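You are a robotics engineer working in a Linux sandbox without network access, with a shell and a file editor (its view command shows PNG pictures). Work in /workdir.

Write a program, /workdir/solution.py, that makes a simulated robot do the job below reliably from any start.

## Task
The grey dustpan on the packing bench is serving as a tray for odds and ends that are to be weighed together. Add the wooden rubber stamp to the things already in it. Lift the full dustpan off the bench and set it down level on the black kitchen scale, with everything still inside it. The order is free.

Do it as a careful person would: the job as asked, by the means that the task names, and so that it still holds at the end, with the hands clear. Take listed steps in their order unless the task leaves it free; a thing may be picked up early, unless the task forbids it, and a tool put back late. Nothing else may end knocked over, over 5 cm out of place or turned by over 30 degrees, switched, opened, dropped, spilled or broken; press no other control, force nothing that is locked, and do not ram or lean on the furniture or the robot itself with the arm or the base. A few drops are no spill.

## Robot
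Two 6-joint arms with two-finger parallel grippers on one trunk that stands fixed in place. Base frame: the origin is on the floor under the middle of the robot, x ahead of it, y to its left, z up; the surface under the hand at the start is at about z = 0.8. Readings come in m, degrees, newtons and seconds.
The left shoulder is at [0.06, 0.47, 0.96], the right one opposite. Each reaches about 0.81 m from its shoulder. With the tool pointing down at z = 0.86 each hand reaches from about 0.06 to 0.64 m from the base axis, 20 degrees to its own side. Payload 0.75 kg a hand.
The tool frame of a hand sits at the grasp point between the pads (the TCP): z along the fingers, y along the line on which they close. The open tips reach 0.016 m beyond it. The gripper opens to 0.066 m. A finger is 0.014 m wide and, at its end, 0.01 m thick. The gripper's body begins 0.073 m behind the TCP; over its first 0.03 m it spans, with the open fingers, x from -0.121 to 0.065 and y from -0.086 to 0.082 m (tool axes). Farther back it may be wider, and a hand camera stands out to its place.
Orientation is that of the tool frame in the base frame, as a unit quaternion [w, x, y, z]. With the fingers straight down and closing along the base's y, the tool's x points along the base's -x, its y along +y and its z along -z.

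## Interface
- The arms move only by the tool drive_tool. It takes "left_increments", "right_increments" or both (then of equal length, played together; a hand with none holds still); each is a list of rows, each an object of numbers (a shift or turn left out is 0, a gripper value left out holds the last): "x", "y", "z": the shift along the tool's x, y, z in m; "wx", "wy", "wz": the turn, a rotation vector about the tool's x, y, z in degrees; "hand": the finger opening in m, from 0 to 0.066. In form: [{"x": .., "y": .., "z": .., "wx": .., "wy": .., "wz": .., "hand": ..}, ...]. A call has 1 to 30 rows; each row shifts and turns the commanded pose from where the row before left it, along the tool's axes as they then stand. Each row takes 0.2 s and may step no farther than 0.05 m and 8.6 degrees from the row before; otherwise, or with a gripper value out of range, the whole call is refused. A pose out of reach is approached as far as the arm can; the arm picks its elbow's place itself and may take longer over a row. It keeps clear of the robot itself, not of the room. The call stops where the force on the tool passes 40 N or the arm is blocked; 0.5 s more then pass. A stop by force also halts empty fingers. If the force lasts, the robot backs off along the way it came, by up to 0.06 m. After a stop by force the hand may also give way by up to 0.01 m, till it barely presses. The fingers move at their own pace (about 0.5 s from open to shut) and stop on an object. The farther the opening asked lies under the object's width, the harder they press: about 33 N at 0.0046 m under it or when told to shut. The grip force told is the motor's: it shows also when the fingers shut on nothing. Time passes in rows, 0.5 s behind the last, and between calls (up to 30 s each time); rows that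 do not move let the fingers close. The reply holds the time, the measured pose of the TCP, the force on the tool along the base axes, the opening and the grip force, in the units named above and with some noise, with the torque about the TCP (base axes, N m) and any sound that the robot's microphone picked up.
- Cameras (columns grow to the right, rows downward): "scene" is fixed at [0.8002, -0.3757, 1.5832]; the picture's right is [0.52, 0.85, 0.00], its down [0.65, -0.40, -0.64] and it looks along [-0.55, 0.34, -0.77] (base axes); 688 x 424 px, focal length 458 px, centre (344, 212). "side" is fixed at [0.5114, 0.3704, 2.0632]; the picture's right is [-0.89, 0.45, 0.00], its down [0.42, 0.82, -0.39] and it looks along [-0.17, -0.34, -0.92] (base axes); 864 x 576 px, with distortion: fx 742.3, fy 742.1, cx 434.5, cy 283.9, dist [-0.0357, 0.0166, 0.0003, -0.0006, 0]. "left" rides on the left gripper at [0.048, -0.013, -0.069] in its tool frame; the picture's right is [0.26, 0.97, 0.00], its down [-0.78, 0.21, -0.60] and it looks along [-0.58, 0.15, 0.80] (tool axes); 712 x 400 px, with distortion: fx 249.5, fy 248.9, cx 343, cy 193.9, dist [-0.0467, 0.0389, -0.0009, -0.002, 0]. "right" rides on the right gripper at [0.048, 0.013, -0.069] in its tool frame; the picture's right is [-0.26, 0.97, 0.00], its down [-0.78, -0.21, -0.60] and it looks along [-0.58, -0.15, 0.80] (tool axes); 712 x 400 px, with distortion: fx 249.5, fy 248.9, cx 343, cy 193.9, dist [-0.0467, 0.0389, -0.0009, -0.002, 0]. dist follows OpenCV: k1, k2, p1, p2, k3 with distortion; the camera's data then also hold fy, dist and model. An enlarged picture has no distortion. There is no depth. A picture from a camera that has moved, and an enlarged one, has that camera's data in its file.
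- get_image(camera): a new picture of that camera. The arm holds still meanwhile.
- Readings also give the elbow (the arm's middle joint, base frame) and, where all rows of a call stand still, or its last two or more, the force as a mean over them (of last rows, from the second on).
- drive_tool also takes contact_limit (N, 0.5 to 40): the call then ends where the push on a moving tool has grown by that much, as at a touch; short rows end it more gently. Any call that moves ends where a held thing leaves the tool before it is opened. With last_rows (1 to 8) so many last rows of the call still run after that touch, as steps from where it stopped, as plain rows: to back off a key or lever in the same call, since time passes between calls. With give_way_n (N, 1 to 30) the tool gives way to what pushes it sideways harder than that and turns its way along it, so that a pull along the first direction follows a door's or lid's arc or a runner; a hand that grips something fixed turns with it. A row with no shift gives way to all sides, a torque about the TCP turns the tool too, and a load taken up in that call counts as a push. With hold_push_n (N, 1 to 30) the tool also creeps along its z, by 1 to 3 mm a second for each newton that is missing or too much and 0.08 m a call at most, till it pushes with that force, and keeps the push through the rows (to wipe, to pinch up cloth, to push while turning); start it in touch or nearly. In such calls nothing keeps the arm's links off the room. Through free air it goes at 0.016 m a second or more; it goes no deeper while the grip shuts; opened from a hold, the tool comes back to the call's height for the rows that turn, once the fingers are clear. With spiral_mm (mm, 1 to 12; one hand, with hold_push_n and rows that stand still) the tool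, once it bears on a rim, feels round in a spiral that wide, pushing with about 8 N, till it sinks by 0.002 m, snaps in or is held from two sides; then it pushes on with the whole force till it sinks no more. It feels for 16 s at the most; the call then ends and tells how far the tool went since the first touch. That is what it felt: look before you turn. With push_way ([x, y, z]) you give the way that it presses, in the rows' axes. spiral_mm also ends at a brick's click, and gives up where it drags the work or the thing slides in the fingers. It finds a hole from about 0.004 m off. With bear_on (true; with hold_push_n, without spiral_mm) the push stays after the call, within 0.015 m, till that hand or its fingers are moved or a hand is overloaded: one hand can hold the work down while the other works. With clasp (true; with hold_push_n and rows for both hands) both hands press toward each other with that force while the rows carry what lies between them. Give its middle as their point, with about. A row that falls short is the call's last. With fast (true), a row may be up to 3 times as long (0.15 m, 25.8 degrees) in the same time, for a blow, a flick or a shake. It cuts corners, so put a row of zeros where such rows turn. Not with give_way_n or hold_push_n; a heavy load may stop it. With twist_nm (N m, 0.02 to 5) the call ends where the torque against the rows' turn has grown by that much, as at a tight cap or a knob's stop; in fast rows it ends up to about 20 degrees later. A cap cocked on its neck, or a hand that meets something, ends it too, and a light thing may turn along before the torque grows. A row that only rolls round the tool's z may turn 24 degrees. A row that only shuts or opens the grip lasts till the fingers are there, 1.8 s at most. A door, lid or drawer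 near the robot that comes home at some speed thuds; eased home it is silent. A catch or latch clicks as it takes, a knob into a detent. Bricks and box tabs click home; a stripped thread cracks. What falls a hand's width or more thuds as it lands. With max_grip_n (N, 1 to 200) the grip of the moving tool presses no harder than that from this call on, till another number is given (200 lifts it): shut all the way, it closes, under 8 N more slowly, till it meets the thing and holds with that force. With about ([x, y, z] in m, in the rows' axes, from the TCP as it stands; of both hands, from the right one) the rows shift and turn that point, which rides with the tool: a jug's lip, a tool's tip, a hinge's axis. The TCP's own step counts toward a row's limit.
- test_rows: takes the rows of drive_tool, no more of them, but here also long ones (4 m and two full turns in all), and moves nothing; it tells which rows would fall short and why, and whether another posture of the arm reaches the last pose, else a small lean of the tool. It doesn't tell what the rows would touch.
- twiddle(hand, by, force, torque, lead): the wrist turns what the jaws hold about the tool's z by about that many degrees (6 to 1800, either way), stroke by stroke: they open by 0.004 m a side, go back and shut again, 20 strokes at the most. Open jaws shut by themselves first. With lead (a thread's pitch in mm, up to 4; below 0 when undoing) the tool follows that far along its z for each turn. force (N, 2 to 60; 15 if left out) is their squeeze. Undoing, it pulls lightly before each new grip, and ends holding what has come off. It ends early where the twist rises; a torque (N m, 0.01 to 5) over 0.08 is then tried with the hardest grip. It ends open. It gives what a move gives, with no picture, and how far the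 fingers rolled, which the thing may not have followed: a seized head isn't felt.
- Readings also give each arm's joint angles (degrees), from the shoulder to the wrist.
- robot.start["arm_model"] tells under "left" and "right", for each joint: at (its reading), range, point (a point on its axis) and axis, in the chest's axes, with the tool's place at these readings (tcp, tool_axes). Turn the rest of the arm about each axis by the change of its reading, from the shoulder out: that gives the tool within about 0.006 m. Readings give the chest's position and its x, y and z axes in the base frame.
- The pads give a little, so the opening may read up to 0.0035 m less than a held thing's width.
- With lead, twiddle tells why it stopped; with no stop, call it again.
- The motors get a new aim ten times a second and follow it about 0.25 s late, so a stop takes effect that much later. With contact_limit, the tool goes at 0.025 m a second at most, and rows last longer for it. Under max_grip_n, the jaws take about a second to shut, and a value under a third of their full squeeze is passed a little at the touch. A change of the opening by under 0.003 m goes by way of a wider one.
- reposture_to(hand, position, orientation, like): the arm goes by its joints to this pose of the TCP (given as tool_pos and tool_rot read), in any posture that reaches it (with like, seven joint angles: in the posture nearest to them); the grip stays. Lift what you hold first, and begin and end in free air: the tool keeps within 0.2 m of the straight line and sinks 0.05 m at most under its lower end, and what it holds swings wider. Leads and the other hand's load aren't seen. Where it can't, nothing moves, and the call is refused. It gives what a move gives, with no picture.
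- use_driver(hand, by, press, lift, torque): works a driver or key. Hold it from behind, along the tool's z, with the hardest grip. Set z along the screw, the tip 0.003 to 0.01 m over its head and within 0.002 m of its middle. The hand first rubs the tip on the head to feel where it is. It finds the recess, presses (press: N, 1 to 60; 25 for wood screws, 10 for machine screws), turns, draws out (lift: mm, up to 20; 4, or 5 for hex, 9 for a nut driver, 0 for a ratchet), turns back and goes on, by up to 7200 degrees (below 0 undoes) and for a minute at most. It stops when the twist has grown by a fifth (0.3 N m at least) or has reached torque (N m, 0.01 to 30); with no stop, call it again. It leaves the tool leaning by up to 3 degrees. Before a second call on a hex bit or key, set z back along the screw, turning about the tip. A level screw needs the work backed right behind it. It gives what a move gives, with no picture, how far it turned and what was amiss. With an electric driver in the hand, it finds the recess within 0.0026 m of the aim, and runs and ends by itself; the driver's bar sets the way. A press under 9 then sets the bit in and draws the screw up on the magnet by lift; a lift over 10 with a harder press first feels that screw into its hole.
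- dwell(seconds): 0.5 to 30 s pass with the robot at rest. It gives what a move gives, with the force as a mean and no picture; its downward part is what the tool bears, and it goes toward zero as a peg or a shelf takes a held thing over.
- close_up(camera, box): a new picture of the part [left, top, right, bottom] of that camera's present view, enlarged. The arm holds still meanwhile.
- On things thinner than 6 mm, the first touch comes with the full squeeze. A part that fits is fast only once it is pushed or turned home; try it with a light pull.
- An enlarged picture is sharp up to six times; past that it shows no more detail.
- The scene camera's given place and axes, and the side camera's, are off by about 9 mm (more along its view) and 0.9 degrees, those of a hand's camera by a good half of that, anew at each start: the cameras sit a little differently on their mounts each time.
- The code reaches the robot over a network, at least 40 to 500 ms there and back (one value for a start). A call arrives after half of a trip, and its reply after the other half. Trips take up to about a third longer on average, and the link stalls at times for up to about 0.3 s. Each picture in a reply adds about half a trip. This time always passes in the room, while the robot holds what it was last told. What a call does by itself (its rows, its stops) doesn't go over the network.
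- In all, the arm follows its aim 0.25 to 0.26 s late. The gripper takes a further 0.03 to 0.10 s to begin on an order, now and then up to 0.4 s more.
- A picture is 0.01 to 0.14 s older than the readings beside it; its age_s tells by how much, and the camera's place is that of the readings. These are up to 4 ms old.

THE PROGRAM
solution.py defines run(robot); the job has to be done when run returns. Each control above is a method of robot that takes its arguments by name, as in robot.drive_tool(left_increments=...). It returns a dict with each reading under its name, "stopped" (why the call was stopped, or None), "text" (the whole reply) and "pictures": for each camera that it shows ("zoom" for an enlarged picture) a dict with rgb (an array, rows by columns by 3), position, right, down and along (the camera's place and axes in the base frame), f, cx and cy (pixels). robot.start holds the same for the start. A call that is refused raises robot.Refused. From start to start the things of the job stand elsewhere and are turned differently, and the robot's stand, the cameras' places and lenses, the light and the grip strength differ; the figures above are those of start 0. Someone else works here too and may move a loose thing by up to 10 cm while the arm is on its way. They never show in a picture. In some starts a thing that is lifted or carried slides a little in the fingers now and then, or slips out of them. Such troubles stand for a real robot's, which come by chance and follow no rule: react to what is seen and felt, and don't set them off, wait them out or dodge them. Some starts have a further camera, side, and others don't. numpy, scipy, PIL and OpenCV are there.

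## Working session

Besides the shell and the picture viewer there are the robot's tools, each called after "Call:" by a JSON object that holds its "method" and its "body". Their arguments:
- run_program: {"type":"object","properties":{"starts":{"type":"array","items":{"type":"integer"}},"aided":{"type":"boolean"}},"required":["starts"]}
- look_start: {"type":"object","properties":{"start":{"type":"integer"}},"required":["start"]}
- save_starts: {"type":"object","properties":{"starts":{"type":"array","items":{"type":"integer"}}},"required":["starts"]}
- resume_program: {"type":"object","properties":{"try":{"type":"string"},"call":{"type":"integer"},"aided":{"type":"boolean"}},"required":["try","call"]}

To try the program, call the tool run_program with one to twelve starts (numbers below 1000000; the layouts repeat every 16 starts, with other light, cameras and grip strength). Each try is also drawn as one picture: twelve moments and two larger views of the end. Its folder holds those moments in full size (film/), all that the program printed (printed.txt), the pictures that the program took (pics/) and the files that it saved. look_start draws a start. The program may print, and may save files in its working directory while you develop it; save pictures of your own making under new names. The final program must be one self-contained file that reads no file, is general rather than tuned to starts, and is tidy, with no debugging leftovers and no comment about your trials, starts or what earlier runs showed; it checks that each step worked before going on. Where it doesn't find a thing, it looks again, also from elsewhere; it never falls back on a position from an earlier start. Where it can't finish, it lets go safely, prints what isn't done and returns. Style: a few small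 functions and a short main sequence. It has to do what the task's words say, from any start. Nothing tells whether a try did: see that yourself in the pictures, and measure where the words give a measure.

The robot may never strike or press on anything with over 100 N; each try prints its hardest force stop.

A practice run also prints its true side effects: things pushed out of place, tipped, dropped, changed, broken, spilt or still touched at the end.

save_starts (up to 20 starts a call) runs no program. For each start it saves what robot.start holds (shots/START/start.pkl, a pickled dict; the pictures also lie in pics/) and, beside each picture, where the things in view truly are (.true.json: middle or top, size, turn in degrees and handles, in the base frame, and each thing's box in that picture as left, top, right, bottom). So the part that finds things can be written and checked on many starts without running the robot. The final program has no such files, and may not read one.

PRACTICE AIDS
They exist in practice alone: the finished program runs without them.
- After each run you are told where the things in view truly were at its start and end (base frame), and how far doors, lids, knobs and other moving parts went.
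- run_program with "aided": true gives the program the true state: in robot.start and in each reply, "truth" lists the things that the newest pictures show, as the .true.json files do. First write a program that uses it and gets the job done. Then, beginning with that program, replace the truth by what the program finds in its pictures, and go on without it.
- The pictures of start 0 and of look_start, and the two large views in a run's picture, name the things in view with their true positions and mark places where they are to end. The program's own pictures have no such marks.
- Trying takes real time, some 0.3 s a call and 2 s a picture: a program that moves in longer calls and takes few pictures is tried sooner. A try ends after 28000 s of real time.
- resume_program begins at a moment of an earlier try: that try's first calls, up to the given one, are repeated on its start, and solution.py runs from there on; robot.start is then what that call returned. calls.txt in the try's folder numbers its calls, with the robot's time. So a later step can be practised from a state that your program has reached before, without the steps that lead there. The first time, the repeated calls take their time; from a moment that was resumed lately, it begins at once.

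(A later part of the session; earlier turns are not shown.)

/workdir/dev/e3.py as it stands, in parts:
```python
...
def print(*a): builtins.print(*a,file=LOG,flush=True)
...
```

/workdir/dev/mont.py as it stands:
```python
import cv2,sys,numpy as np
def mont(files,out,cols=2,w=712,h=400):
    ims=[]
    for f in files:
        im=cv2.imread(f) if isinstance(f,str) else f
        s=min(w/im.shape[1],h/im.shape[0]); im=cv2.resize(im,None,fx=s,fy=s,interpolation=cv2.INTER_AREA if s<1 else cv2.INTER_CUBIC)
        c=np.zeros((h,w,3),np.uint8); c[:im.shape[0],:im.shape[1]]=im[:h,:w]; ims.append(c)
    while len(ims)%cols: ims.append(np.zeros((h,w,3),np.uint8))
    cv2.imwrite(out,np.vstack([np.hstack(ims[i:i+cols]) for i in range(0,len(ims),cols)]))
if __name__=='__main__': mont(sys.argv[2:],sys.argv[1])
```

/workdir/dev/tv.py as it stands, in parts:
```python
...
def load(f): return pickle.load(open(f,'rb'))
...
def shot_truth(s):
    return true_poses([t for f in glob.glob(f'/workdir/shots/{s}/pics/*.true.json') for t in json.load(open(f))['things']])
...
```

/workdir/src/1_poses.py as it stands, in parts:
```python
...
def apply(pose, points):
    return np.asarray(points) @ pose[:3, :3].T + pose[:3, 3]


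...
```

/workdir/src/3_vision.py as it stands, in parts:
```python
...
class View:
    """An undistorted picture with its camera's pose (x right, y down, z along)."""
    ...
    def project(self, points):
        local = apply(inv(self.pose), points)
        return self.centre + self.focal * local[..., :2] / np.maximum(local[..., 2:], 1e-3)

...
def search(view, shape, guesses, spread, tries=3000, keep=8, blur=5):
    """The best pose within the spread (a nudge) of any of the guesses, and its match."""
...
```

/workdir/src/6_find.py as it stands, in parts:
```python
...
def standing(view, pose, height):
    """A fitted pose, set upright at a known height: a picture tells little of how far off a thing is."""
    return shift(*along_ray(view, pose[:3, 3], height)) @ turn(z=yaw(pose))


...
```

```bash
cd /workdir && cat src/3_vision.py src/4_chain.py
```

```text
# ---------------------------------------------------------------- finding shapes in pictures

class View:
    """An undistorted picture with its camera's pose (x right, y down, z along)."""

    def __init__(self, picture):
        self.focal = np.array([picture['f'], picture.get('fy', picture['f'])])
        self.centre = np.array([picture['cx'], picture['cy']])
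        self.pose = shift(*picture['position'])
        axes = np.c_[picture['right'], picture['down'], picture['along']]
        self.pose[:3, :3] = Rotation.from_matrix(axes).as_matrix()
        rgb = np.asarray(picture['rgb'], np.uint8)
        self.usable = np.ones(rgb.shape[:2], np.uint8)
        if picture.get('dist') is not None:
            lens = np.array([[self.focal[0], 0, self.centre[0]], [0, self.focal[1], self.centre[1]], [0, 0, 1]])
            rgb, self.usable = (cv2.undistort(im, lens, np.array(picture['dist'], float)) for im in (rgb, self.usable))
        self.usable = cv2.erode(self.usable, np.ones((7, 7), np.uint8), borderValue=0)
        self.rgb = rgb
        self.channels = colour_channels(rgb)

    def project(self, points):
        local = apply(inv(self.pose), points)
        return self.centre + self.focal * local[..., :2] / np.maximum(local[..., 2:], 1e-3)

    def shows(self, pixels):
        return sample(self.usable, pixels, cv2.INTER_NEAREST) > 0

    def outline(self, shape, pose):
        """A shape's outline in this picture: points (base frame), pixels, pixel normals, contrasts, weights."""
        points, normals, contrast = shape.outline(apply(inv(pose), self.pose[:3, 3]))
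        points = apply(pose, points)
        pixels = self.project(points)
        normals = (normals @ pose[:3, :3].T @ self.pose[:3, :3])[:, :2]
        size = norm(normals, axis=1)
        weights = size / np.maximum(norm(points - self.pose[:3, 3], axis=1), 0.02)
        shown = self.shows(pixels) & (size > 0)
        return points[shown], pixels[shown], normals[shown] / size[shown, None], contrast[shown], weights[shown] / weights.sum()


def sample(image, pixels, mode=cv2.INTER_LINEAR):
    grid = np.clip(pixels, -1e4, 1e4).astype(np.float32).reshape(len(pixels), -1, 2)
    return cv2.remap(image, grid, None, mode).reshape(pixels.shape[:-1])


def colour_channels(rgb):
    """Brightness and the likeness to the stamp's wood, scaled so that a clear edge is a step of about one."""
    logs = np.log(cv2.GaussianBlur(rgb.astype(np.float32), (0, 0), 0.7) + 12)
    warm, green = logs[..., 0] - logs[..., 2], logs[..., 1] - (logs[..., 0] + logs[..., 2]) / 2
    grey = (np.abs(warm) < 0.35) & (logs[..., 1] > 4.3)
    warm, green = warm - np.median(warm[grey]), green - np.median(green[grey])
    wood = np.clip(warm / 0.6, 0, 1) * np.clip(2 - np.abs(green - 0.03) / 0.09, 0, 1)
    return {'light': logs.mean(axis=2) / 0.15, 'wood': wood * 2}


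def edge_strength(view, shape, pixels, normals, contrast, offsets):
    """How much the picture looks like the shape's edge at these offsets along each normal, from 0 to 1."""
    image = view.channels[shape.channel]
    spots = pixels[:, None] + normals[:, None] * offsets[:, None]
    across, along = normals[:, None] * 1.0, normals[:, None, ::-1] * [1.0, -1.0]
    step = sum(sample(image, spots - across + k * along) - sample(image, spots + across + k * along) for k in (-1.5, 0, 1.5)) / 3
    side = sample(image, spots + along) - sample(image, spots - along)
    step = np.where(contrast[:, None] == 0, np.abs(step), step * contrast[:, None])
    step = np.maximum(step - np.abs(side), 0) * view.shows(spots)
    return step / (step + 0.35)


def match(view, shape, pose):
    """The share of the shape's visible outline that lies on edges of the picture."""
    _, pixels, normals, contrast, weights = view.outline(shape, pose)
    if weights.sum() < 0.15:
        return 0.0
    strength = edge_strength(view, shape, pixels, normals, contrast, np.array([-1.0, 0.0, 1.0])).max(axis=1)
    return float(strength @ weights / max(weights.sum(), 0.5))


def refine(view, shape, pose, spread, reaches=(12, 8, 5, 3, 2), prior=None):
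    """Pull a pose onto the edges in the picture. It stays near the prior within about the spread (a nudge)."""
    prior = pose if prior is None else prior
    for reach in reaches:
        points, pixels, normals, contrast, weights = view.outline(shape, pose)
        if len(points) < 12:
            break
        offsets = np.arange(-reach - 1, reach + 1.1, 0.5)
        strength = edge_strength(view, shape, pixels, normals, contrast, offsets)
        peak = (strength >= np.roll(strength, 1, 1)) & (strength >= np.roll(strength, -1, 1))
        strength = strength ** 2 * peak
        arms = points - pose[:3, 3]
        motions = [np.broadcast_to(axis, arms.shape) for axis in np.eye(3)] + [np.cross(np.radians(axis), arms) for axis in np.eye(3)]
        slopes = np.stack([((view.project(points + 1e-4 * m) - pixels) * normals).sum(axis=1) / 1e-4 for m in motions], axis=1)
        trust = 40 * weights / weights.sum()
        step = np.zeros(6)
        for width in reach * np.array([0.6, 0.5, 0.4, 0.35, 0.3, 0.3]) + 0.3:
            votes = strength * np.exp(-0.5 * ((offsets - (slopes @ step)[:, None]) / width) ** 2)
            total = votes.sum(axis=1)
            weighted = slopes.T * trust * total / (total + 0.15) / width ** 2
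            stiffness = 1 / np.asarray(spread) ** 2
            step = np.linalg.solve(weighted @ slopes + np.diag(stiffness),
                                   weighted @ (votes @ offsets / (total + 1e-9)) + stiffness * gap(pose, prior))
        pose = nudge(pose, step)
    return pose


def edge_maps(view, channel, blur):
    """For twelve directions, how near each pixel is to an edge that gets darker in that direction."""
    image = view.channels[channel]
    slope_x, slope_y = (cv2.Sobel(image, cv2.CV_32F, *order) / 4 * view.usable for order in ((1, 0), (0, 1)))
    size = np.hypot(slope_x, slope_y) + 1e-6
    maps = []
    for angle in np.radians(np.arange(0, 360, 30)):
        fit = np.clip(-(slope_x * np.cos(angle) + slope_y * np.sin(angle)) / size, 0, 1) ** 8 * size ** 2 / (size ** 2 + 0.15)
        fit = cv2.blur(fit.astype(np.float32), (3, 3))
        maps.append(cv2.GaussianBlur(cv2.dilate(fit, np.ones((blur | 1,) * 2, np.uint8)), (0, 0), blur / 2))
    signed = np.array(maps)
    either = np.maximum(signed, np.roll(signed, 6, axis=0))
    return np.concatenate([signed - 0.5 * signed.mean(axis=0), either - 0.5 * either.mean(axis=0)])


def search(view, shape, guesses, spread, tries=3000, keep=8, blur=5):
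    """The best pose within the spread (a nudge) of any of the guesses, and its match."""
    maps = edge_maps(view, shape.channel, blur)
    random = np.random.default_rng(0)
    spread = np.asarray(spread, float)
    found = []
    for guess in guesses:
        points, _, normals, contrast, weights = view.outline(shape, guess)
        if weights.sum() < 0.15:
            continue
        pick = np.searchsorted(np.cumsum(weights), (np.arange(80) + 0.5) / 80 * weights.sum())
        angle = np.degrees(np.arctan2(normals[pick, 1], normals[pick, 0])) + 180 * (contrast[pick] < 0)
        layer = np.round(angle / 30).astype(int) % 12 + 12 * (contrast[pick] == 0)
        steps = random.uniform(-1, 1, (tries, 6)) * spread
        for narrow in (0.25, 0.12, 0):
            turns = Rotation.from_rotvec(steps[:, 3:], degrees=True).as_matrix()
            pixels = view.project((points[pick] - guess[:3, 3]) @ turns.transpose(0, 2, 1) + guess[:3, 3] + steps[:, None, :3])
            columns, rows = np.clip(np.round(pixels), 0, [maps.shape[2] - 1, maps.shape[1] - 1]).astype(int).transpose(2, 0, 1)
            scores = (maps[layer, rows, columns] * view.usable[rows, columns]).mean(axis=1) * min(1, 2 * weights.sum())
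            best = steps[np.argsort(-scores)[:max(4, tries // 100)]]
            steps = np.clip(np.concatenate([best, np.repeat(best, 30, axis=0)]), -spread, spread)
            steps[len(best):] += random.normal(size=(30 * len(best), 6)) * spread * narrow
        found += [(scores.max(), nudge(guess, best[0]), guess)]
    found.sort(key=lambda entry: -entry[0])
    poses = [refine(view, shape, pose, spread + 1e-5, (1.5 * blur, blur, 3, 2, 2), guess) for _, pose, guess in found[:keep]]
    return max(((pose, match(view, shape, pose)) for pose in poses), key=lambda entry: entry[1], default=(None, 0.0))


# ---------------------------------------------------------------- the arms

class Chain:
    """An arm's kinematics, from the robot's own description of it."""

    def __init__(self, start, side):
        model = start['arm_model'][side]
        chest = shift(*start['chest position'])
        chest[:3, :3] = np.array(start['chest axes']).T
        self.used = [i for i, (low, high) in enumerate(model['range']) if high > low]
        self.at, self.limits, axes, points = (np.array(model[key], float)[self.used] for key in ('at', 'range', 'axis', 'point'))
        self.axes = axes @ chest[:3, :3].T / norm(axes, axis=1, keepdims=True)
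        self.points = apply(chest, points)
        self.tool = shift(*model['tcp'])
        self.tool[:3, :3] = Rotation.from_matrix(np.array(model['tool_axes']).T).as_matrix()
        self.tool = chest @ self.tool

    def forward(self, joints):
        """The tool's pose, and its nudge for one degree of each joint."""
        pose, axes, points = np.eye(4), [], []
        for axis, point, angle in zip(self.axes, self.points, joints - self.at):
            axes.append(pose[:3, :3] @ axis)
            points.append(apply(pose, point))
            pose = pose @ shift(*point) @ turn(*axis * angle) @ shift(*-point)
        pose = pose @ self.tool
        return pose, np.c_[np.cross(np.radians(axes), pose[:3, 3] - points), axes].T

    def solve(self, pose, joints):
        """The joint angles for a pose, found from those given; None if it is out of reach."""
        for _ in range(30):
            reached, slopes = self.forward(joints)
            miss = gap(reached, pose)
            if norm(miss[:3]) < 2e-4 and norm(miss[3:]) < 0.05:
                return joints
            step = np.linalg.lstsq(slopes, miss, rcond=None)[0]
            joints = np.clip(joints + step * min(1, 25 / np.abs(step).max()), *self.limits.T)
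        return None
```

```bash
cd /workdir && cat src/5_arm.py src/6_find.py dev/lib.py dev/tv.py dev/t5.py
```

```text
DOWN = turn(y=180)
WIDE_OPEN = 0.066


class Arm:
    """One arm with its gripper and its hand camera."""

    def __init__(self, robot, side):
        self.robot, self.side, self.reply = robot, side, robot.start
        self.chain = Chain(robot.start, side)
        self.given_mount = inv(self.pose()) @ View(robot.start['pictures'][side]).pose
        self.mount, self.mount_match = self.given_mount, 0.0
        self.rest = shift(0.24, self.chain.points[1, 1], 1.13) @ turn(y=-30) @ DOWN
        self.rest_joints = self.chain.solve(self.rest, self.chain.at)

    def pose(self):
        w, x, y, z = self.reply[self.side + '_tool_rot']
        pose = shift(*self.reply[self.side + '_tool_pos'])
        pose[:3, :3] = Rotation.from_quat([x, y, z, w]).as_matrix()
        return pose

    def opening(self):
        return self.reply[self.side + '_gripper_width']

    def holds(self):
        return self.opening() > 0.008 and self.reply[self.side + '_gripper_force'] > 5

    def reaches(self, *poses):
        """Whether the arm gets to these poses in turn, neither stretched out nor near a joint's limit."""
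        chain, joints = self.chain, self.rest_joints
        stretch = norm(np.diff(chain.points[[1, 2, 4]], axis=0), axis=1).sum() - 0.022
        wrist = apply(inv(chain.tool), chain.points[4])
        if any(norm(apply(pose, wrist) - chain.points[1]) > stretch for pose in poses):
            return False
        for pose in poses:
            joints = chain.solve(pose, joints)
            if joints is None or np.abs(joints[:, None] - chain.limits).min() < 10:
                return False
        return True

    def drive(self, rows, **options):
        for first in range(0, len(rows), 30):
            self.reply = self.robot.drive_tool(**{self.side + '_increments': rows[first:first + 30]}, **options)
            if self.reply['stopped']:
                raise Setback(f"the {self.side} arm was stopped: {self.reply['stopped']}")

    def glide(self, target, pace=0.03):
        """One straight move toward a pose, by about this far a row."""
        pose = self.pose()
        whole = gap(pose, target)
        count = int(max(norm(whole[:3]) / pace, norm(whole[3:]) / (200 * pace))) + 1
        rows = []
        for _ in range(count):
            step = gap(np.eye(4), inv(pose) @ nudge(pose, whole / count))
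            rows.append(dict(zip(('x', 'y', 'z', 'wx', 'wy', 'wz'), step.tolist())))
            pose = nudge(pose, whole / count)
        self.drive(rows)

    def move(self, target, pace=0.03, tolerance=0.003):
        """Go to a pose, and make up for what the soft joints leave of the way."""
        for _ in range(5):
            self.glide(target, pace)
            miss = gap(self.pose(), target)
            if norm(miss[:3]) < tolerance and norm(miss[3:]) < 400 * tolerance:
                return

    def grip(self, opening):
        self.drive([{'hand': opening}])

    def touch_down(self, seconds):
        """Sink straight down until what is held bears lightly on what is under it."""
        self.drive([{}] * int(seconds / 0.2), hold_push_n=1.5, push_way=(-self.pose()[2, :3]).tolist())

    def travel(self, target):
        """Go to a pose by way of the free air over the bench."""
        here = self.pose()
        height = max(BENCH + 0.17, min(here[2, 3], target[2, 3]))
        for pose in (here, target):
            if pose[2, 3] < height - 0.02:
                self.glide(pose @ shift(z=(height - pose[2, 3]) / min(pose[2, 2], -0.5)))
        self.move(target, tolerance=0.006)

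    def park(self):
        if norm(gap(self.pose(), self.rest)[:3]) > 0.03:
            self.travel(self.rest)

    def look(self):
        """A picture of the hand camera, placed by where its fingers appear, and with them masked out."""
        view = View(self.robot.get_image(camera=self.side)['pictures'][self.side])
        tool = view.pose @ inv(self.given_mount)
        if self.mount_match < 0.85 and not self.holds():
            seen, quality = search(view, fingers_shape(self.opening()), [tool] * 3, [0.012] * 3 + [0.7] * 3, blur=7)
            if quality > self.mount_match:
                self.mount, self.mount_match = inv(seen) @ view.pose, quality
        view.pose = tool @ self.mount
        for side in (-1, 1):
            corners = np.array([(0.010, -0.002, 0.018), (-0.004, -0.002, 0.018), (-0.02, 0.003, -0.03), (0.019, 0.028, -0.03)])
            tip_near, tip_far, root_far, root_near = view.project(apply(tool, (corners + [0, self.opening() / 2, 0]) * [1, side, 1]))
            cover = [tip_near, tip_far, tip_far + 20 * (root_far - tip_far), tip_near + 20 * (root_near - tip_near)]
            cv2.fillConvexPoly(view.usable, np.array(cover, np.int32), 0)
        return view


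# ---------------------------------------------------------------- finding the things on the bench

WORK_AREA = box((0.22, 0.62), (-0.52, 0.34), (BENCH, BENCH + 0.08))
RESTING = [0.05, 0.05, 0.012, 1.5, 1.5, 15]
NEARBY = [0.02, 0.02, 0.015, 6, 6, 8]
FROM_HAND = [0.03, 0.03, 0.025, 7, 7, 9]


def close_view(robot, camera, points):
    """An enlarged picture of a fixed camera that takes in these points."""
    whole = View(robot.start['pictures'][camera])
    size = np.array(whole.usable.shape[::-1])
    pixels = whole.project(np.array(points))
    low = np.clip(pixels.min(axis=0), 0, size - 60)
    high = np.clip(pixels.max(axis=0), low + 60, size)
    return View(robot.close_up(camera=camera, box=[int(v) for v in (*low, *high)])['pictures']['zoom'])


def surroundings(shape, pose, margin):
    corners = apply(pose, np.concatenate([part.corners for part in shape.parts]))
    return np.concatenate([corners + step for step in box(*[(-margin, margin)] * 3)])


def along_ray(view, point, height):
    """The point at this height on the camera's line of sight through the given one."""
    eye = view.pose[:3, 3]
    return eye + (point - eye) * (height - eye[2]) / (point[2] - eye[2])


def standing(view, pose, height):
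    """A fitted pose, set upright at a known height: a picture tells little of how far off a thing is."""
    return shift(*along_ray(view, pose[:3, 3], height)) @ turn(z=yaw(pose))


def bench_grid(yaws):
    return [shift(x, y, BENCH) @ turn(z=a) for x in (0.32, 0.42, 0.52) for y in np.arange(-0.4, 0.31, 0.1) for a in yaws]


def find_scale(view):
    pose, quality = search(view, SCALE, bench_grid(range(0, 180, 30)), RESTING, tries=1000)
    if pose is None:
        return None, 0.0
    return search(view, SCALE, [pose, pose @ turn(z=180)], [0.008, 0.008, 0.01, 1, 1, 2], tries=500)


def find_pan(view):
    pose, quality = search(view, PAN, bench_grid((-30, 0, 30)), RESTING, tries=1500)
    return (None, 0.0) if pose is None else search(view, PAN, [pose] * 4, NEARBY)


def wooden_spots(view):
    """Places on the bench where something of about the stamp's colour and size shows."""
    count, _, stats, middles = cv2.connectedComponentsWithStats((view.channels['wood'] > 1).astype(np.uint8) * view.usable)
    spots = []
    for area, pixel in zip(stats[1:, cv2.CC_STAT_AREA], middles[1:]):
        spot = along_ray(view, apply(view.pose, [*(pixel - view.centre) / view.focal, 1]), BENCH + 0.03)
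        size = area * (apply(inv(view.pose), spot)[2] / view.focal[0]) ** 2
        if 4e-4 < size < 1.2e-2 and np.all(spot[:2] > WORK_AREA[0][:2]) and np.all(spot[:2] < WORK_AREA[-1][:2]):
            spots.append(spot)
    return spots


def stamp_guesses(spot):
    """The ways in which the stamp can rest around a spot: upright, on a long side, or on an end."""
    upright = [shift(*spot[:2], BENCH + KNOB_HEIGHT) @ turn(z=a) for a in range(0, 180, 30)]
    lying = [shift(*spot[:2], BENCH + 0.02) @ turn(z=a) @ fallen @ shift(z=0.03)
             for fallen in (turn(x=90), turn(y=105)) for a in range(0, 360, 30)]
    return upright + lying


def find_stamp(view):
    guesses = [guess for spot in wooden_spots(view) for guess in stamp_guesses(spot)]
    return search(view, STAMP, guesses, [0.03, 0.03, 0.01, 4, 4, 15], tries=800, keep=12, blur=3)


import pickle,glob,sys,json,time,os
for f in sorted(glob.glob('/workdir/src/*.py')): exec(compile(open(f).read(),f,'exec'))
exec('\n'.join(l for l in open('/workdir/dev/tv.py').read().split('\n') if not l.startswith("for f in ('geom'")))
import pickle,glob,sys,json,time
for f in ('geom','vision','models'): exec(open(f'/workdir/dev/{f}.py').read())
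sys.path.insert(0,'/workdir/dev')
from mont import mont
np.set_printoptions(precision=4,suppress=True,linewidth=200)
def load(f): return pickle.load(open(f,'rb'))
def tool(r,h):
    q=r[h+'_tool_rot']; T=shift(*r[h+'_tool_pos']); T[:3,:3]=Rotation.from_quat([*q[1:],q[0]]).as_matrix(); return T
def draw(view,items,scale=1):
    im=(255*(view.rgb[:,:,::-1]/255.)**0.8).astype(np.uint8); im=cv2.resize(im,None,fx=scale,fy=scale,interpolation=cv2.INTER_CUBIC)
    for (shape,pose),col in zip(items,[(0,255,0),(0,0,255),(255,0,0),(255,0,255),(0,255,255)]):
        if pose is None: continue
        for p in view.outline(shape,pose)[1]: cv2.circle(im,tuple(np.round(((p+.5)*scale-.5)*8).astype(int)),8,col,-1,cv2.LINE_AA,3)
    return im
def true_poses(things):
    out={}
    for t in things:
        if t['name']=='dustpan' and 'top' in t: out['pan']=shift(*t['top'][:2],t['top'][2]-0.005)@turn(z=t['yaw'])
        if t['name']=='kitchen scale': out['scale']=shift(*t['centre'][:2],0.8)@turn(z=t['yaw'])
        if t['name']=='rubber stamp': out['stamp']=shift(*t['handles'][0])@turn(z=t['yaw'])
    return out
def shot_truth(s):
    return true_poses([t for f in glob.glob(f'/workdir/shots/{s}/pics/*.true.json') for t in json.load(open(f))['things']])
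def mount(h):
    st=load('/workdir/shots/0/start.pkl'); return inv(tool(st,h))@View(st['pictures'][h]).pose
MOUNT={h:mount(h) for h in('left','right')}
def handview(f):
    r=load(f); h=list(r['pictures'])[0]; v=View(r['pictures'][h]); return v,v.pose@inv(MOUNT[h]),h
exec(open('/workdir/dev/lib.py').read())
for s in map(int,sys.argv[2:]):
    st=load(f'shots/{s}/start.pkl'); tp=shot_truth(s)
    if sys.argv[1] not in st['pictures']: continue
    v=View(st['pictures'][sys.argv[1]]); line=f'{s:2d}'
    for k,fn in(('scale',find_scale),('pan',find_pan),('stamp',find_stamp)):
        t=time.time(); P,m=fn(v)
        if P is None: line+=f' | {k} none'; continue
        Q=standing(v,P,tp[k][2,3]); e=gap(tp[k],Q); a=(e[5]+90)%180-90 if k=='stamp' else e[5]
        line+=f' | {k} {m:.2f} {time.time()-t:.0f}s {e[0]*1e3:4.0f} {e[1]*1e3:4.0f} z{(P[2,3]-tp[k][2,3])*1e3:4.0f} a{a:4.0f} t{tilt(P):2.0f}'
    print(line,len(wooden_spots(v)),flush=True)
```

View /workdir/start0/pics/000_scene.png

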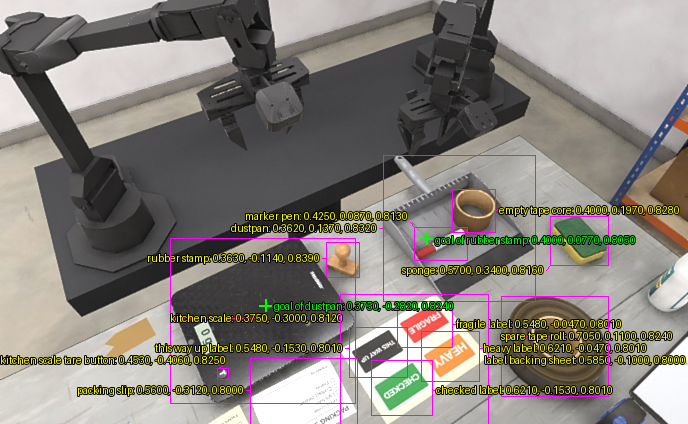

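View /workdir/start0/pics/000_side.png

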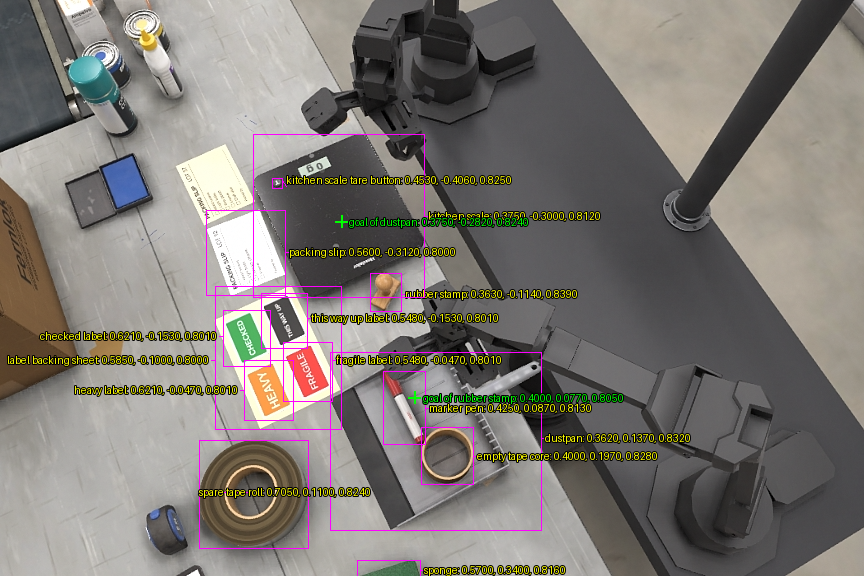

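```bash
cd /workdir && cat dev/base.py dev/mont.py dev/pm.py; ls runs/004_start4 runs/004_start4/pics | head -80; cat shots/0/pics/000_scene.true.json | head -c 4000
```

```text
import numpy as np, cv2, pickle
from scipy.spatial.transform import Rotation as Rot
np.set_printoptions(precision=4, suppress=True, linewidth=160)
DOWN = np.diag([-1., 1., -1.])
def rot(axis, deg):
    a = np.array({'x':[1,0,0],'y':[0,1,0],'z':[0,0,1]}[axis] if isinstance(axis,str) else axis, float)
    return Rot.from_rotvec(a/np.linalg.norm(a)*np.radians(deg)).as_matrix()
class Bot:
    def __init__(s, robot):
        s.r = robot; s.last = robot.start; s.n = 0
    def pose(s, h):
        q = s.last[h+'_tool_rot']
        return np.array(s.last[h+'_tool_pos']), Rot.from_quat([*q[1:], q[0]]).as_matrix()
    def rows(s, p0, R0, p1, R1, step=0.04, turn=7.):
        rv = Rot.from_matrix(R0.T@R1).as_rotvec()
        n = int(max(1, np.ceil(np.linalg.norm(p1-p0)/step), np.ceil(np.degrees(np.linalg.norm(rv))/turn)))
        out=[]; R=R0
        for i in range(n):
            d = R.T@(p1-p0)/n; w=np.degrees(rv)/n
            out.append(dict(x=float(d[0]),y=float(d[1]),z=float(d[2]),wx=float(w[0]),wy=float(w[1]),wz=float(w[2])))
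            R = R@Rot.from_rotvec(rv/n).as_matrix()
        return out
    def drive(s, h, rows, **kw):
        for i in range(0,len(rows),30):
            s.last = s.r.drive_tool(**{h+'_increments':rows[i:i+30]}, **kw)
            if s.last['stopped']: break
        s.show(h)
        return s.last
    def show(s,h):
        L=s.last; p,R=s.pose(h)
        print(f"t={L['clock']:.1f} {h} p={p} rv={np.degrees(Rot.from_matrix(R@DOWN.T).as_rotvec()).round(1)} F={L[h+'_force']} T={L[h+'_torque']} w={L[h+'_gripper_width']} g={L[h+'_gripper_force']} stop={L['stopped']} pics={list(L.get('pictures',{}))}")
    def move(s, h, p, R=None, step=0.04, turn=7., **kw):
        p0,R0 = s.pose(h)
        print('  ->',np.array(p))
        return s.drive(h, s.rows(p0,R0,np.array(p,float),R0 if R is None else R,step,turn), **kw)
    def grip(s,h,w,**kw):
        return s.drive(h,[dict(hand=w)],**kw)
    def pic(s, cam, box=None, tag=None):
        r = s.r.get_image(camera=cam) if box is None else s.r.close_up(camera=cam, box=[int(b) for b in box])
        P = r['pictures'][cam if box is None else 'zoom']
        s.n+=1
        pickle.dump(r, open(f'r{s.n:02d}_{tag or cam}.pkl','wb'))
        s.last_pic = r
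        return P
def T(reply, name, top=False):
    for t in reply.get('truth',[]):
        if t['name']==name and ('top' in t)==top: return t
def tr(b, names=('dustpan','rubber stamp','marker pen','empty tape core')):
    b.pic('scene')
    for n in names:
        t=T(b.last_pic,n)
        if t: print('      ',n,t['centre'],'yaw',t['yaw'],'tilt',t['tilt'],t['foot_top_z'],t.get('handles',''))
def go(b,h,p,R,**kw):
    b.move(h,p,R,**kw); b.move(h,p,R)
import cv2,sys,numpy as np
def mont(files,out,cols=2,w=712,h=400):
    ims=[]
    for f in files:
        im=cv2.imread(f) if isinstance(f,str) else f
        s=min(w/im.shape[1],h/im.shape[0]); im=cv2.resize(im,None,fx=s,fy=s,interpolation=cv2.INTER_AREA if s<1 else cv2.INTER_CUBIC)
        c=np.zeros((h,w,3),np.uint8); c[:im.shape[0],:im.shape[1]]=im[:h,:w]; ims.append(c)
    while len(ims)%cols: ims.append(np.zeros((h,w,3),np.uint8))
    cv2.imwrite(out,np.vstack([np.hstack(ims[i:i+cols]) for i in range(0,len(ims),cols)]))
if __name__=='__main__': mont(sys.argv[2:],sys.argv[1])
import sys,pickle,cv2
sys.path.insert(0,'/workdir/dev')
from mont import mont
def img(f):
    r=pickle.load(open(f,'rb')); return list(r['pictures'].values())[0]['rgb'][:,:,::-1].copy()
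if __name__=='__main__':
    mont([img(f) for f in sys.argv[2:]],'/workdir/pics/a.png',cols=int(sys.argv[1]),w=1424//int(sys.argv[1]),h=800//int(sys.argv[1]))
runs/004_start4:
calls.txt
film
film.png
log.txt
pics
printed.txt
r00_start.pkl
r01_scene.pkl
r02_scenepan.pkl
r03_scenescale.pkl
r04_scenestamp.pkl
r05_sidepan.pkl
r06_sidescale.pkl
r07_sidestamp.pkl
r08_leftpan.pkl
r09_leftfing.pkl
r10_leftfing.pkl
r11_leftfing.pkl
r12_leftpan.pkl
r13_leftpan.pkl
r14_rightstamp.pkl
r15_rightstamp.pkl
r16_rightstamp.pkl
r17_rightpan.pkl
r18_rightfing.pkl
r19_rightfing.pkl
r20_rightfing.pkl
r21_rightpan.pkl
r22_rightpan.pkl
r23_rightpan.pkl
r24_rightpan.pkl
r25_scene.pkl
r26_rightscale.pkl
solution.py

runs/004_start4/pics:
000_left.json
000_left.png
000_right.json
000_right.png
000_scene.json
000_scene.png
000_side.json
000_side.png
003_scene.json
003_scene.png
004_zoom.json
004_zoom.png
005_zoom.json
005_zoom.png
006_zoom.json
006_zoom.png
007_zoom.json
007_zoom.png
008_zoom.json
008_zoom.png
009_zoom.json
009_zoom.png
013_left.json
013_left.png
015_left.json
015_left.png
017_left.json
017_left.png
019_left.json
019_left.png
023_left.json
023_left.png
027_left.json
027_left.png
032_right.json
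032_right.png
035_right.json
035_right.png
039_right.json
039_right.png
045_right.json
045_right.png
047_right.json
{"time_s": 0.0, "things": [{"name": "rubber stamp", "centre": [0.363, -0.114, 0.839], "size": [0.062, 0.032, 0.078], "yaw": -146.0, "tilt": 0, "foot_top_z": [0.8, 0.878], "handles": [[0.363, -0.114, 0.861]], "box": [326, 242, 359, 277]}, {"name": "dustpan", "top": [0.4, 0.137, 0.805], "size": [0.143, 0.202], "yaw": 0.0}, {"name": "dustpan", "centre": [0.362, 0.137, 0.832], "size": [0.343, 0.245, 0.064], "yaw": 0.0, "tilt": 0, "foot_top_z": [0.8, 0.864], "handles": [[0.243, 0.137, 0.849]], "box": [383, 155, 535, 301]}, {"name": "kitchen scale pan", "top": [0.375, -0.282, 0.824], "size": [0.216, 0.2], "yaw": 0.0}, {"name": "marker pen", "centre": [0.425, 0.087, 0.813], "size": [0.135, 0.02, 0.018], "yaw": -90.0, "tilt": 0, "foot_top_z": [0.804, 0.822], "box": [414, 227, 467, 260]}, {"name": "empty tape core", "centre": [0.4, 0.197, 0.828], "size": [0.084, 0.084, 0.048], "yaw": -90.0, "tilt": 0, "foot_top_z": [0.803, 0.852], "box": [452, 189, 495, 232]}, {"name": "fragile label", "centre": [0.548, -0.047, 0.801], "size": [0.09, 0.055, 0.0], "yaw": -90.0, "tilt": 0, "foot_top_z": [0.8, 0.801], "box": [397, 301, 452, 347]}, {"name": "kitchen scale", "centre": [0.375, -0.3, 0.812], "size": [0.24, 0.28, 0.024], "yaw": 0.0, "tilt": 0, "foot_top_z": [0.8, 0.824], "box": [170, 238, 355, 403]}, {"name": "label backing sheet", "centre": [0.585, -0.1, 0.8], "size": [0.22, 0.15, 0.0], "yaw": -90.0, "tilt": 0, "foot_top_z": [0.8, 0.8], "box": [340, 294, 488, 424]}, {"name": "heavy label", "centre": [0.621, -0.047, 0.801], "size": [0.09, 0.055, 0.0], "yaw": -90.0, "tilt": 0, "foot_top_z": [0.8, 0.801], "box": [421, 331, 479, 381]}, {"name": "this way up label", "centre": [0.548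, -0.153, 0.801], "size": [0.09, 0.055, 0.0], "yaw": -90.0, "tilt": 0, "foot_top_z": [0.8, 0.801], "box": [349, 327, 407, 377]}, {"name": "sponge", "centre": [0.57, 0.34, 0.816], "corners": [[0.619, 0.362, 0.803], [0.531, 0.377, 0.803], [0.521, 0.318, 0.817], [0.609, 0.303, 0.829]], "top_z": 0.832, "box": [550, 216, 608, 265]}, {"name": "kitchen scale tare button", "centre": [0.453, -0.406, 0.825], "handles": [[0.453, -0.406, 0.827]], "moves": "slides", "axis": [0.0, 0.0, -1.0], "now": -0.0, "shut_open": [0.0, 0.002], "box": [217, 368, 228, 379]}, {"name": "spare tape roll", "centre": [0.705, 0.11, 0.824], "size": [0.164, 0.164, 0.048], "yaw": -90.0, "tilt": 0, "foot_top_z": [0.8, 0.848], "box": [501, 296, 608, 396]}, {"name": "checked label", "centre": [0.621, -0.153, 0.801], "size": [0.09, 0.055, 0.0], "yaw": -90.0, "tilt": 0, "foot_top_z": [0.8, 0.801], "box": [371, 360, 432, 415]}, {"name": "packing slip", "centre": [0.56, -0.312, 0.8], "corners": [[0.616, -0.241, 0.8], [0.511, -0.235, 0.8], [0.504, -0.383, 0.8], [0.608, -0.389, 0.8]], "top_z": 0.801, "box": [250, 358, 357, 424]}]}
```

```bash
cd /workdir && R=runs/004_start4; python3 dev/pm.py 3 $R/r03_scenescale.pkl $R/r06_sidescale.pkl $R/r26_rightscale.pkl $R/r14_rightstamp.pkl $R/r16_rightstamp.pkl $R/r17_rightpan.pkl $R/r21_rightpan.pkl $R/r23_rightpan.pkl $R/r24_rightpan.pkl; cat dev/e3.py; cat $R/calls.txt | tail -5; python3 - <<'E'
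import pickle
r=pickle.load(open('/workdir/runs/004_start4/r26_rightscale.pkl','rb'))
print(r.keys()); print(r['text'][:600]); p=r['pictures']['right']; print({k:v for k,v in p.items() if k!='rgb'})
s=pickle.load(open('/workdir/shots/0/start.pkl','rb')); print(s['arm_model']['right'])
E
```

```text
import builtins
LOG=open('log.txt','w')
def print(*a): builtins.print(*a,file=LOG,flush=True)
def project(P,X):
    d=np.asarray(X)-P['position']; return np.array([P['cx']+P['f']*(d@P['right'])/(d@P['along']),P['cy']+P['f']*(d@P['down'])/(d@P['along'])])
def zoom(b,cam,c,half,tag):
    P=b.r.start['pictures'][cam]; c=np.array(c)
    uv=np.array([project(P,c+np.array([i,j,k])*half) for i in(-1,1) for j in(-1,1) for k in (-1,1)])
    H,W=P['rgb'].shape[:2]
    b.pic(cam,[max(0,uv[:,0].min()),max(0,uv[:,1].min()),min(W,uv[:,0].max()),min(H,uv[:,1].max())],tag)
def run(robot):
    b=Bot(robot); pickle.dump(robot.start,open('r00_start.pkl','wb'))
    d=np.array(T(robot.start,'dustpan',True)['top']); s=np.array(T(robot.start,'rubber stamp')['handles'][0]); k=T(robot.start,'kitchen scale')['centre']
    b.move('left',[0.2,0.36,1.12],DOWN); b.move('right',[0.15,-0.5,1.12],DOWN)
    b.pic('scene')
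    for cam in ('scene','side'):
        if cam in robot.start['pictures']:
            zoom(b,cam,d+[-0.038,0,0.025],[0.18,0.13,0.03],cam+'pan'); zoom(b,cam,k,[0.13,0.15,0.015],cam+'scale'); zoom(b,cam,s-[0,0,0.02],[0.045,0.045,0.045],cam+'stamp')
    go(b,'left',d+[0.04,0,0.26],DOWN); b.pic('left',tag='leftpan')
    for w in (0.04,0.015,0.066):
        b.grip('left',w); b.pic('left',tag='leftfing')
    go(b,'left',d+[0.0,0.05,0.17],rot('z',-90)@rot('y',-20)@DOWN); b.pic('left',tag='leftpan')
    go(b,'left',d+[-0.06,0,0.18],DOWN); b.pic('left',tag='leftpan')
    b.move('left',[0.2,0.36,1.12],DOWN)
    R=rot('z',50)@rot('y',-38)@DOWN
    go(b,'right',s+[0,0,0.15],R); b.pic('right',tag='rightstamp')
    go(b,'right',s+[0,0,0.07],R); b.pic('right',tag='rightstamp')
    go(b,'right',s-R[:,2]*0.05,R); b.pic('right',tag='rightstamp')
    go(b,'right',s+[0,0,0.15],R)
    go(b,'right',d+[-0.03,-0.04,0.2],R); b.pic('right',tag='rightpan')
    for w in (0.04,0.015,0.066):
        b.grip('right',w); b.pic('right',tag='rightfing')
    go(b,'right',d+[-0.03,-0.04,0.12],R); b.pic('right',tag='rightpan')
    R=rot('x',38)@rot('y',-20)@DOWN; g=d+[-0.108,0,0.04]
    go(b,'right',g-R[:,2]*0.2+[0.08,0,0],R); b.pic('right',tag='rightpan')
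    go(b,'right',g-R[:,2]*0.15,R); b.pic('right',tag='rightpan')
    go(b,'right',g-R[:,2]*0.06,R); b.pic('right',tag='rightpan'); b.pic('scene')
    go(b,'right',g-R[:,2]*0.15,R)
    go(b,'right',np.array(k)+[0,0,0.25],DOWN); b.pic('right',tag='rightscale')
59 60.6 s drive_tool
60 61.8 s drive_tool
61 64.5 s drive_tool
62 65.4 s drive_tool
63 65.7 s get_image
dict_keys(['stopped', 'text', 'taken', 'truth', 'pictures'])
taken
{'position': array([ 0.378 , -0.2402,  1.1308]), 'right': array([ 0.2562,  0.9666, -0.0026]), 'down': array([ 0.7772, -0.2044,  0.5951]), 'along': array([ 0.5747, -0.1545, -0.8036]), 'f': 249.5, 'cx': 343.0, 'cy': 193.9, 'fy': 248.9, 'dist': array([-0.0467,  0.0389, -0.0009, -0.002 ,  0.    ]), 'model': 'radial', 'age_s': 0.031}
{'at': [49.17, 0.61, 0.0, 74.79, 0.01, 105.03, 49.15], 'range': [[-175.0, 175.0], [-104.0, 70.0], [0.0, 0.0], [2.0, 178.0], [-175.0, 175.0], [-105.0, 126.0], [-175.0, 175.0]], 'point': [[0.06, -0.47, -0.048], [0.06, -0.47, 0.0], [0.06, -0.47, 0.0], [0.101, -0.4225, 0.2993], [0.2276, -0.2761, 0.3498], [0.2908, -0.2028, 0.375], [0.2903, -0.2034, 0.2702]], 'axis': [[0.0, 0.0, 1.0], [-0.7567, 0.6538, 0.0], [0.0, 0.0, 0.0], [-0.7567, 0.6538, 0.0], [0.6327, 0.7322, 0.2521], [-0.7567, 0.6538, 0.0001], [-0.005, -0.0055, -1.0]], 'slides': [False, False, False, False, False, False, False], 'tcp': [0.2899, -0.204, 0.1752], 'tool_axes': [[-1.0, 0.0004, 0.0042], [0.0004, 1.0, -0.0055], [-0.0042, -0.0055, -1.0]]}
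```

View /workdir/pics/a.png

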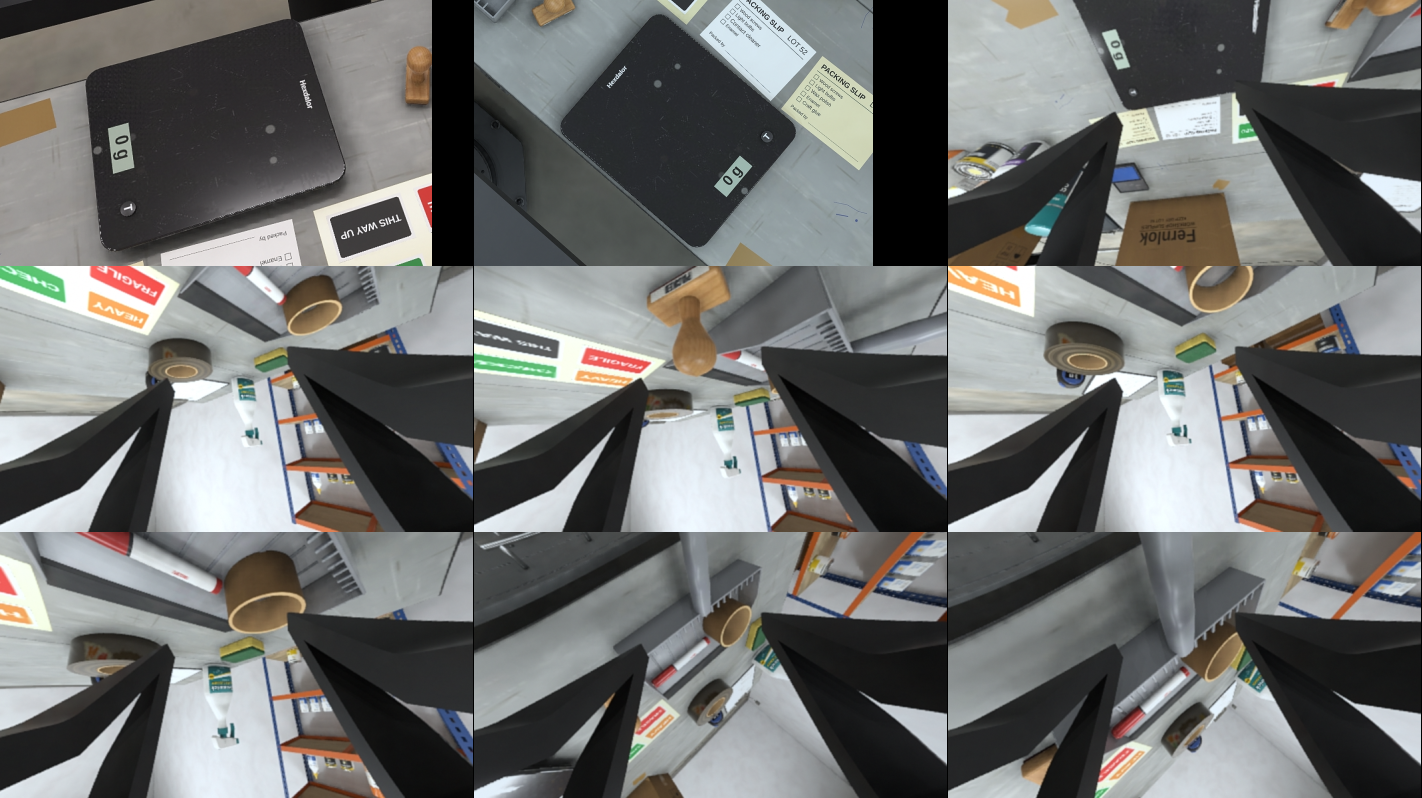

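```bash
cd /workdir && cat > dev/t6.py <<'E'
exec(open('/workdir/dev/lib.py').read())
def floor_picture(view,pan,cell=0.002):
    xs,ys=np.arange(-0.08,0.09,cell),np.arange(-0.12,0.12,cell)
    grid=np.stack(np.meshgrid(xs,ys,[PAN_FLOOR+0.004],indexing='ij'),-1)[:,:,0]
    px=view.project(apply(pan,grid)).astype(np.float32)
    return cv2.remap(view.rgb,px,None,cv2.INTER_LINEAR)
ims=[]
for s in range(20):
    st=load(f'shots/{s}/start.pkl'); tp=shot_truth(s)
    v=View(st['pictures']['scene'])
    P,m=search(v,PAN,[tp['pan']]*3,[0.04,0.04,0.01,1.5,1.5,4]); P=standing(v,P,BENCH)
    ims.append(floor_picture(v,P)[:,:,::-1].copy())
mont(ims,'pics/a.png',cols=5,w=280,h=198)
E
export OMP_NUM_THREADS=1 OPENBLAS_NUM_THREADS=1; time python3 dev/t6.py; python3 dev/mont.py pics/b.png shots/{11,15,5,9}/pics/000_scene.png; ls shots/11/pics
```

```text
000_left.json
000_left.png
000_left.true.json
000_right.json
000_right.png
000_right.true.json
000_scene.json
000_scene.png
000_scene.true.json
000_side.json
000_side.png
000_side.true.json
real	0m12.751s
user	0m11.533s
sys	0m0.937s
```

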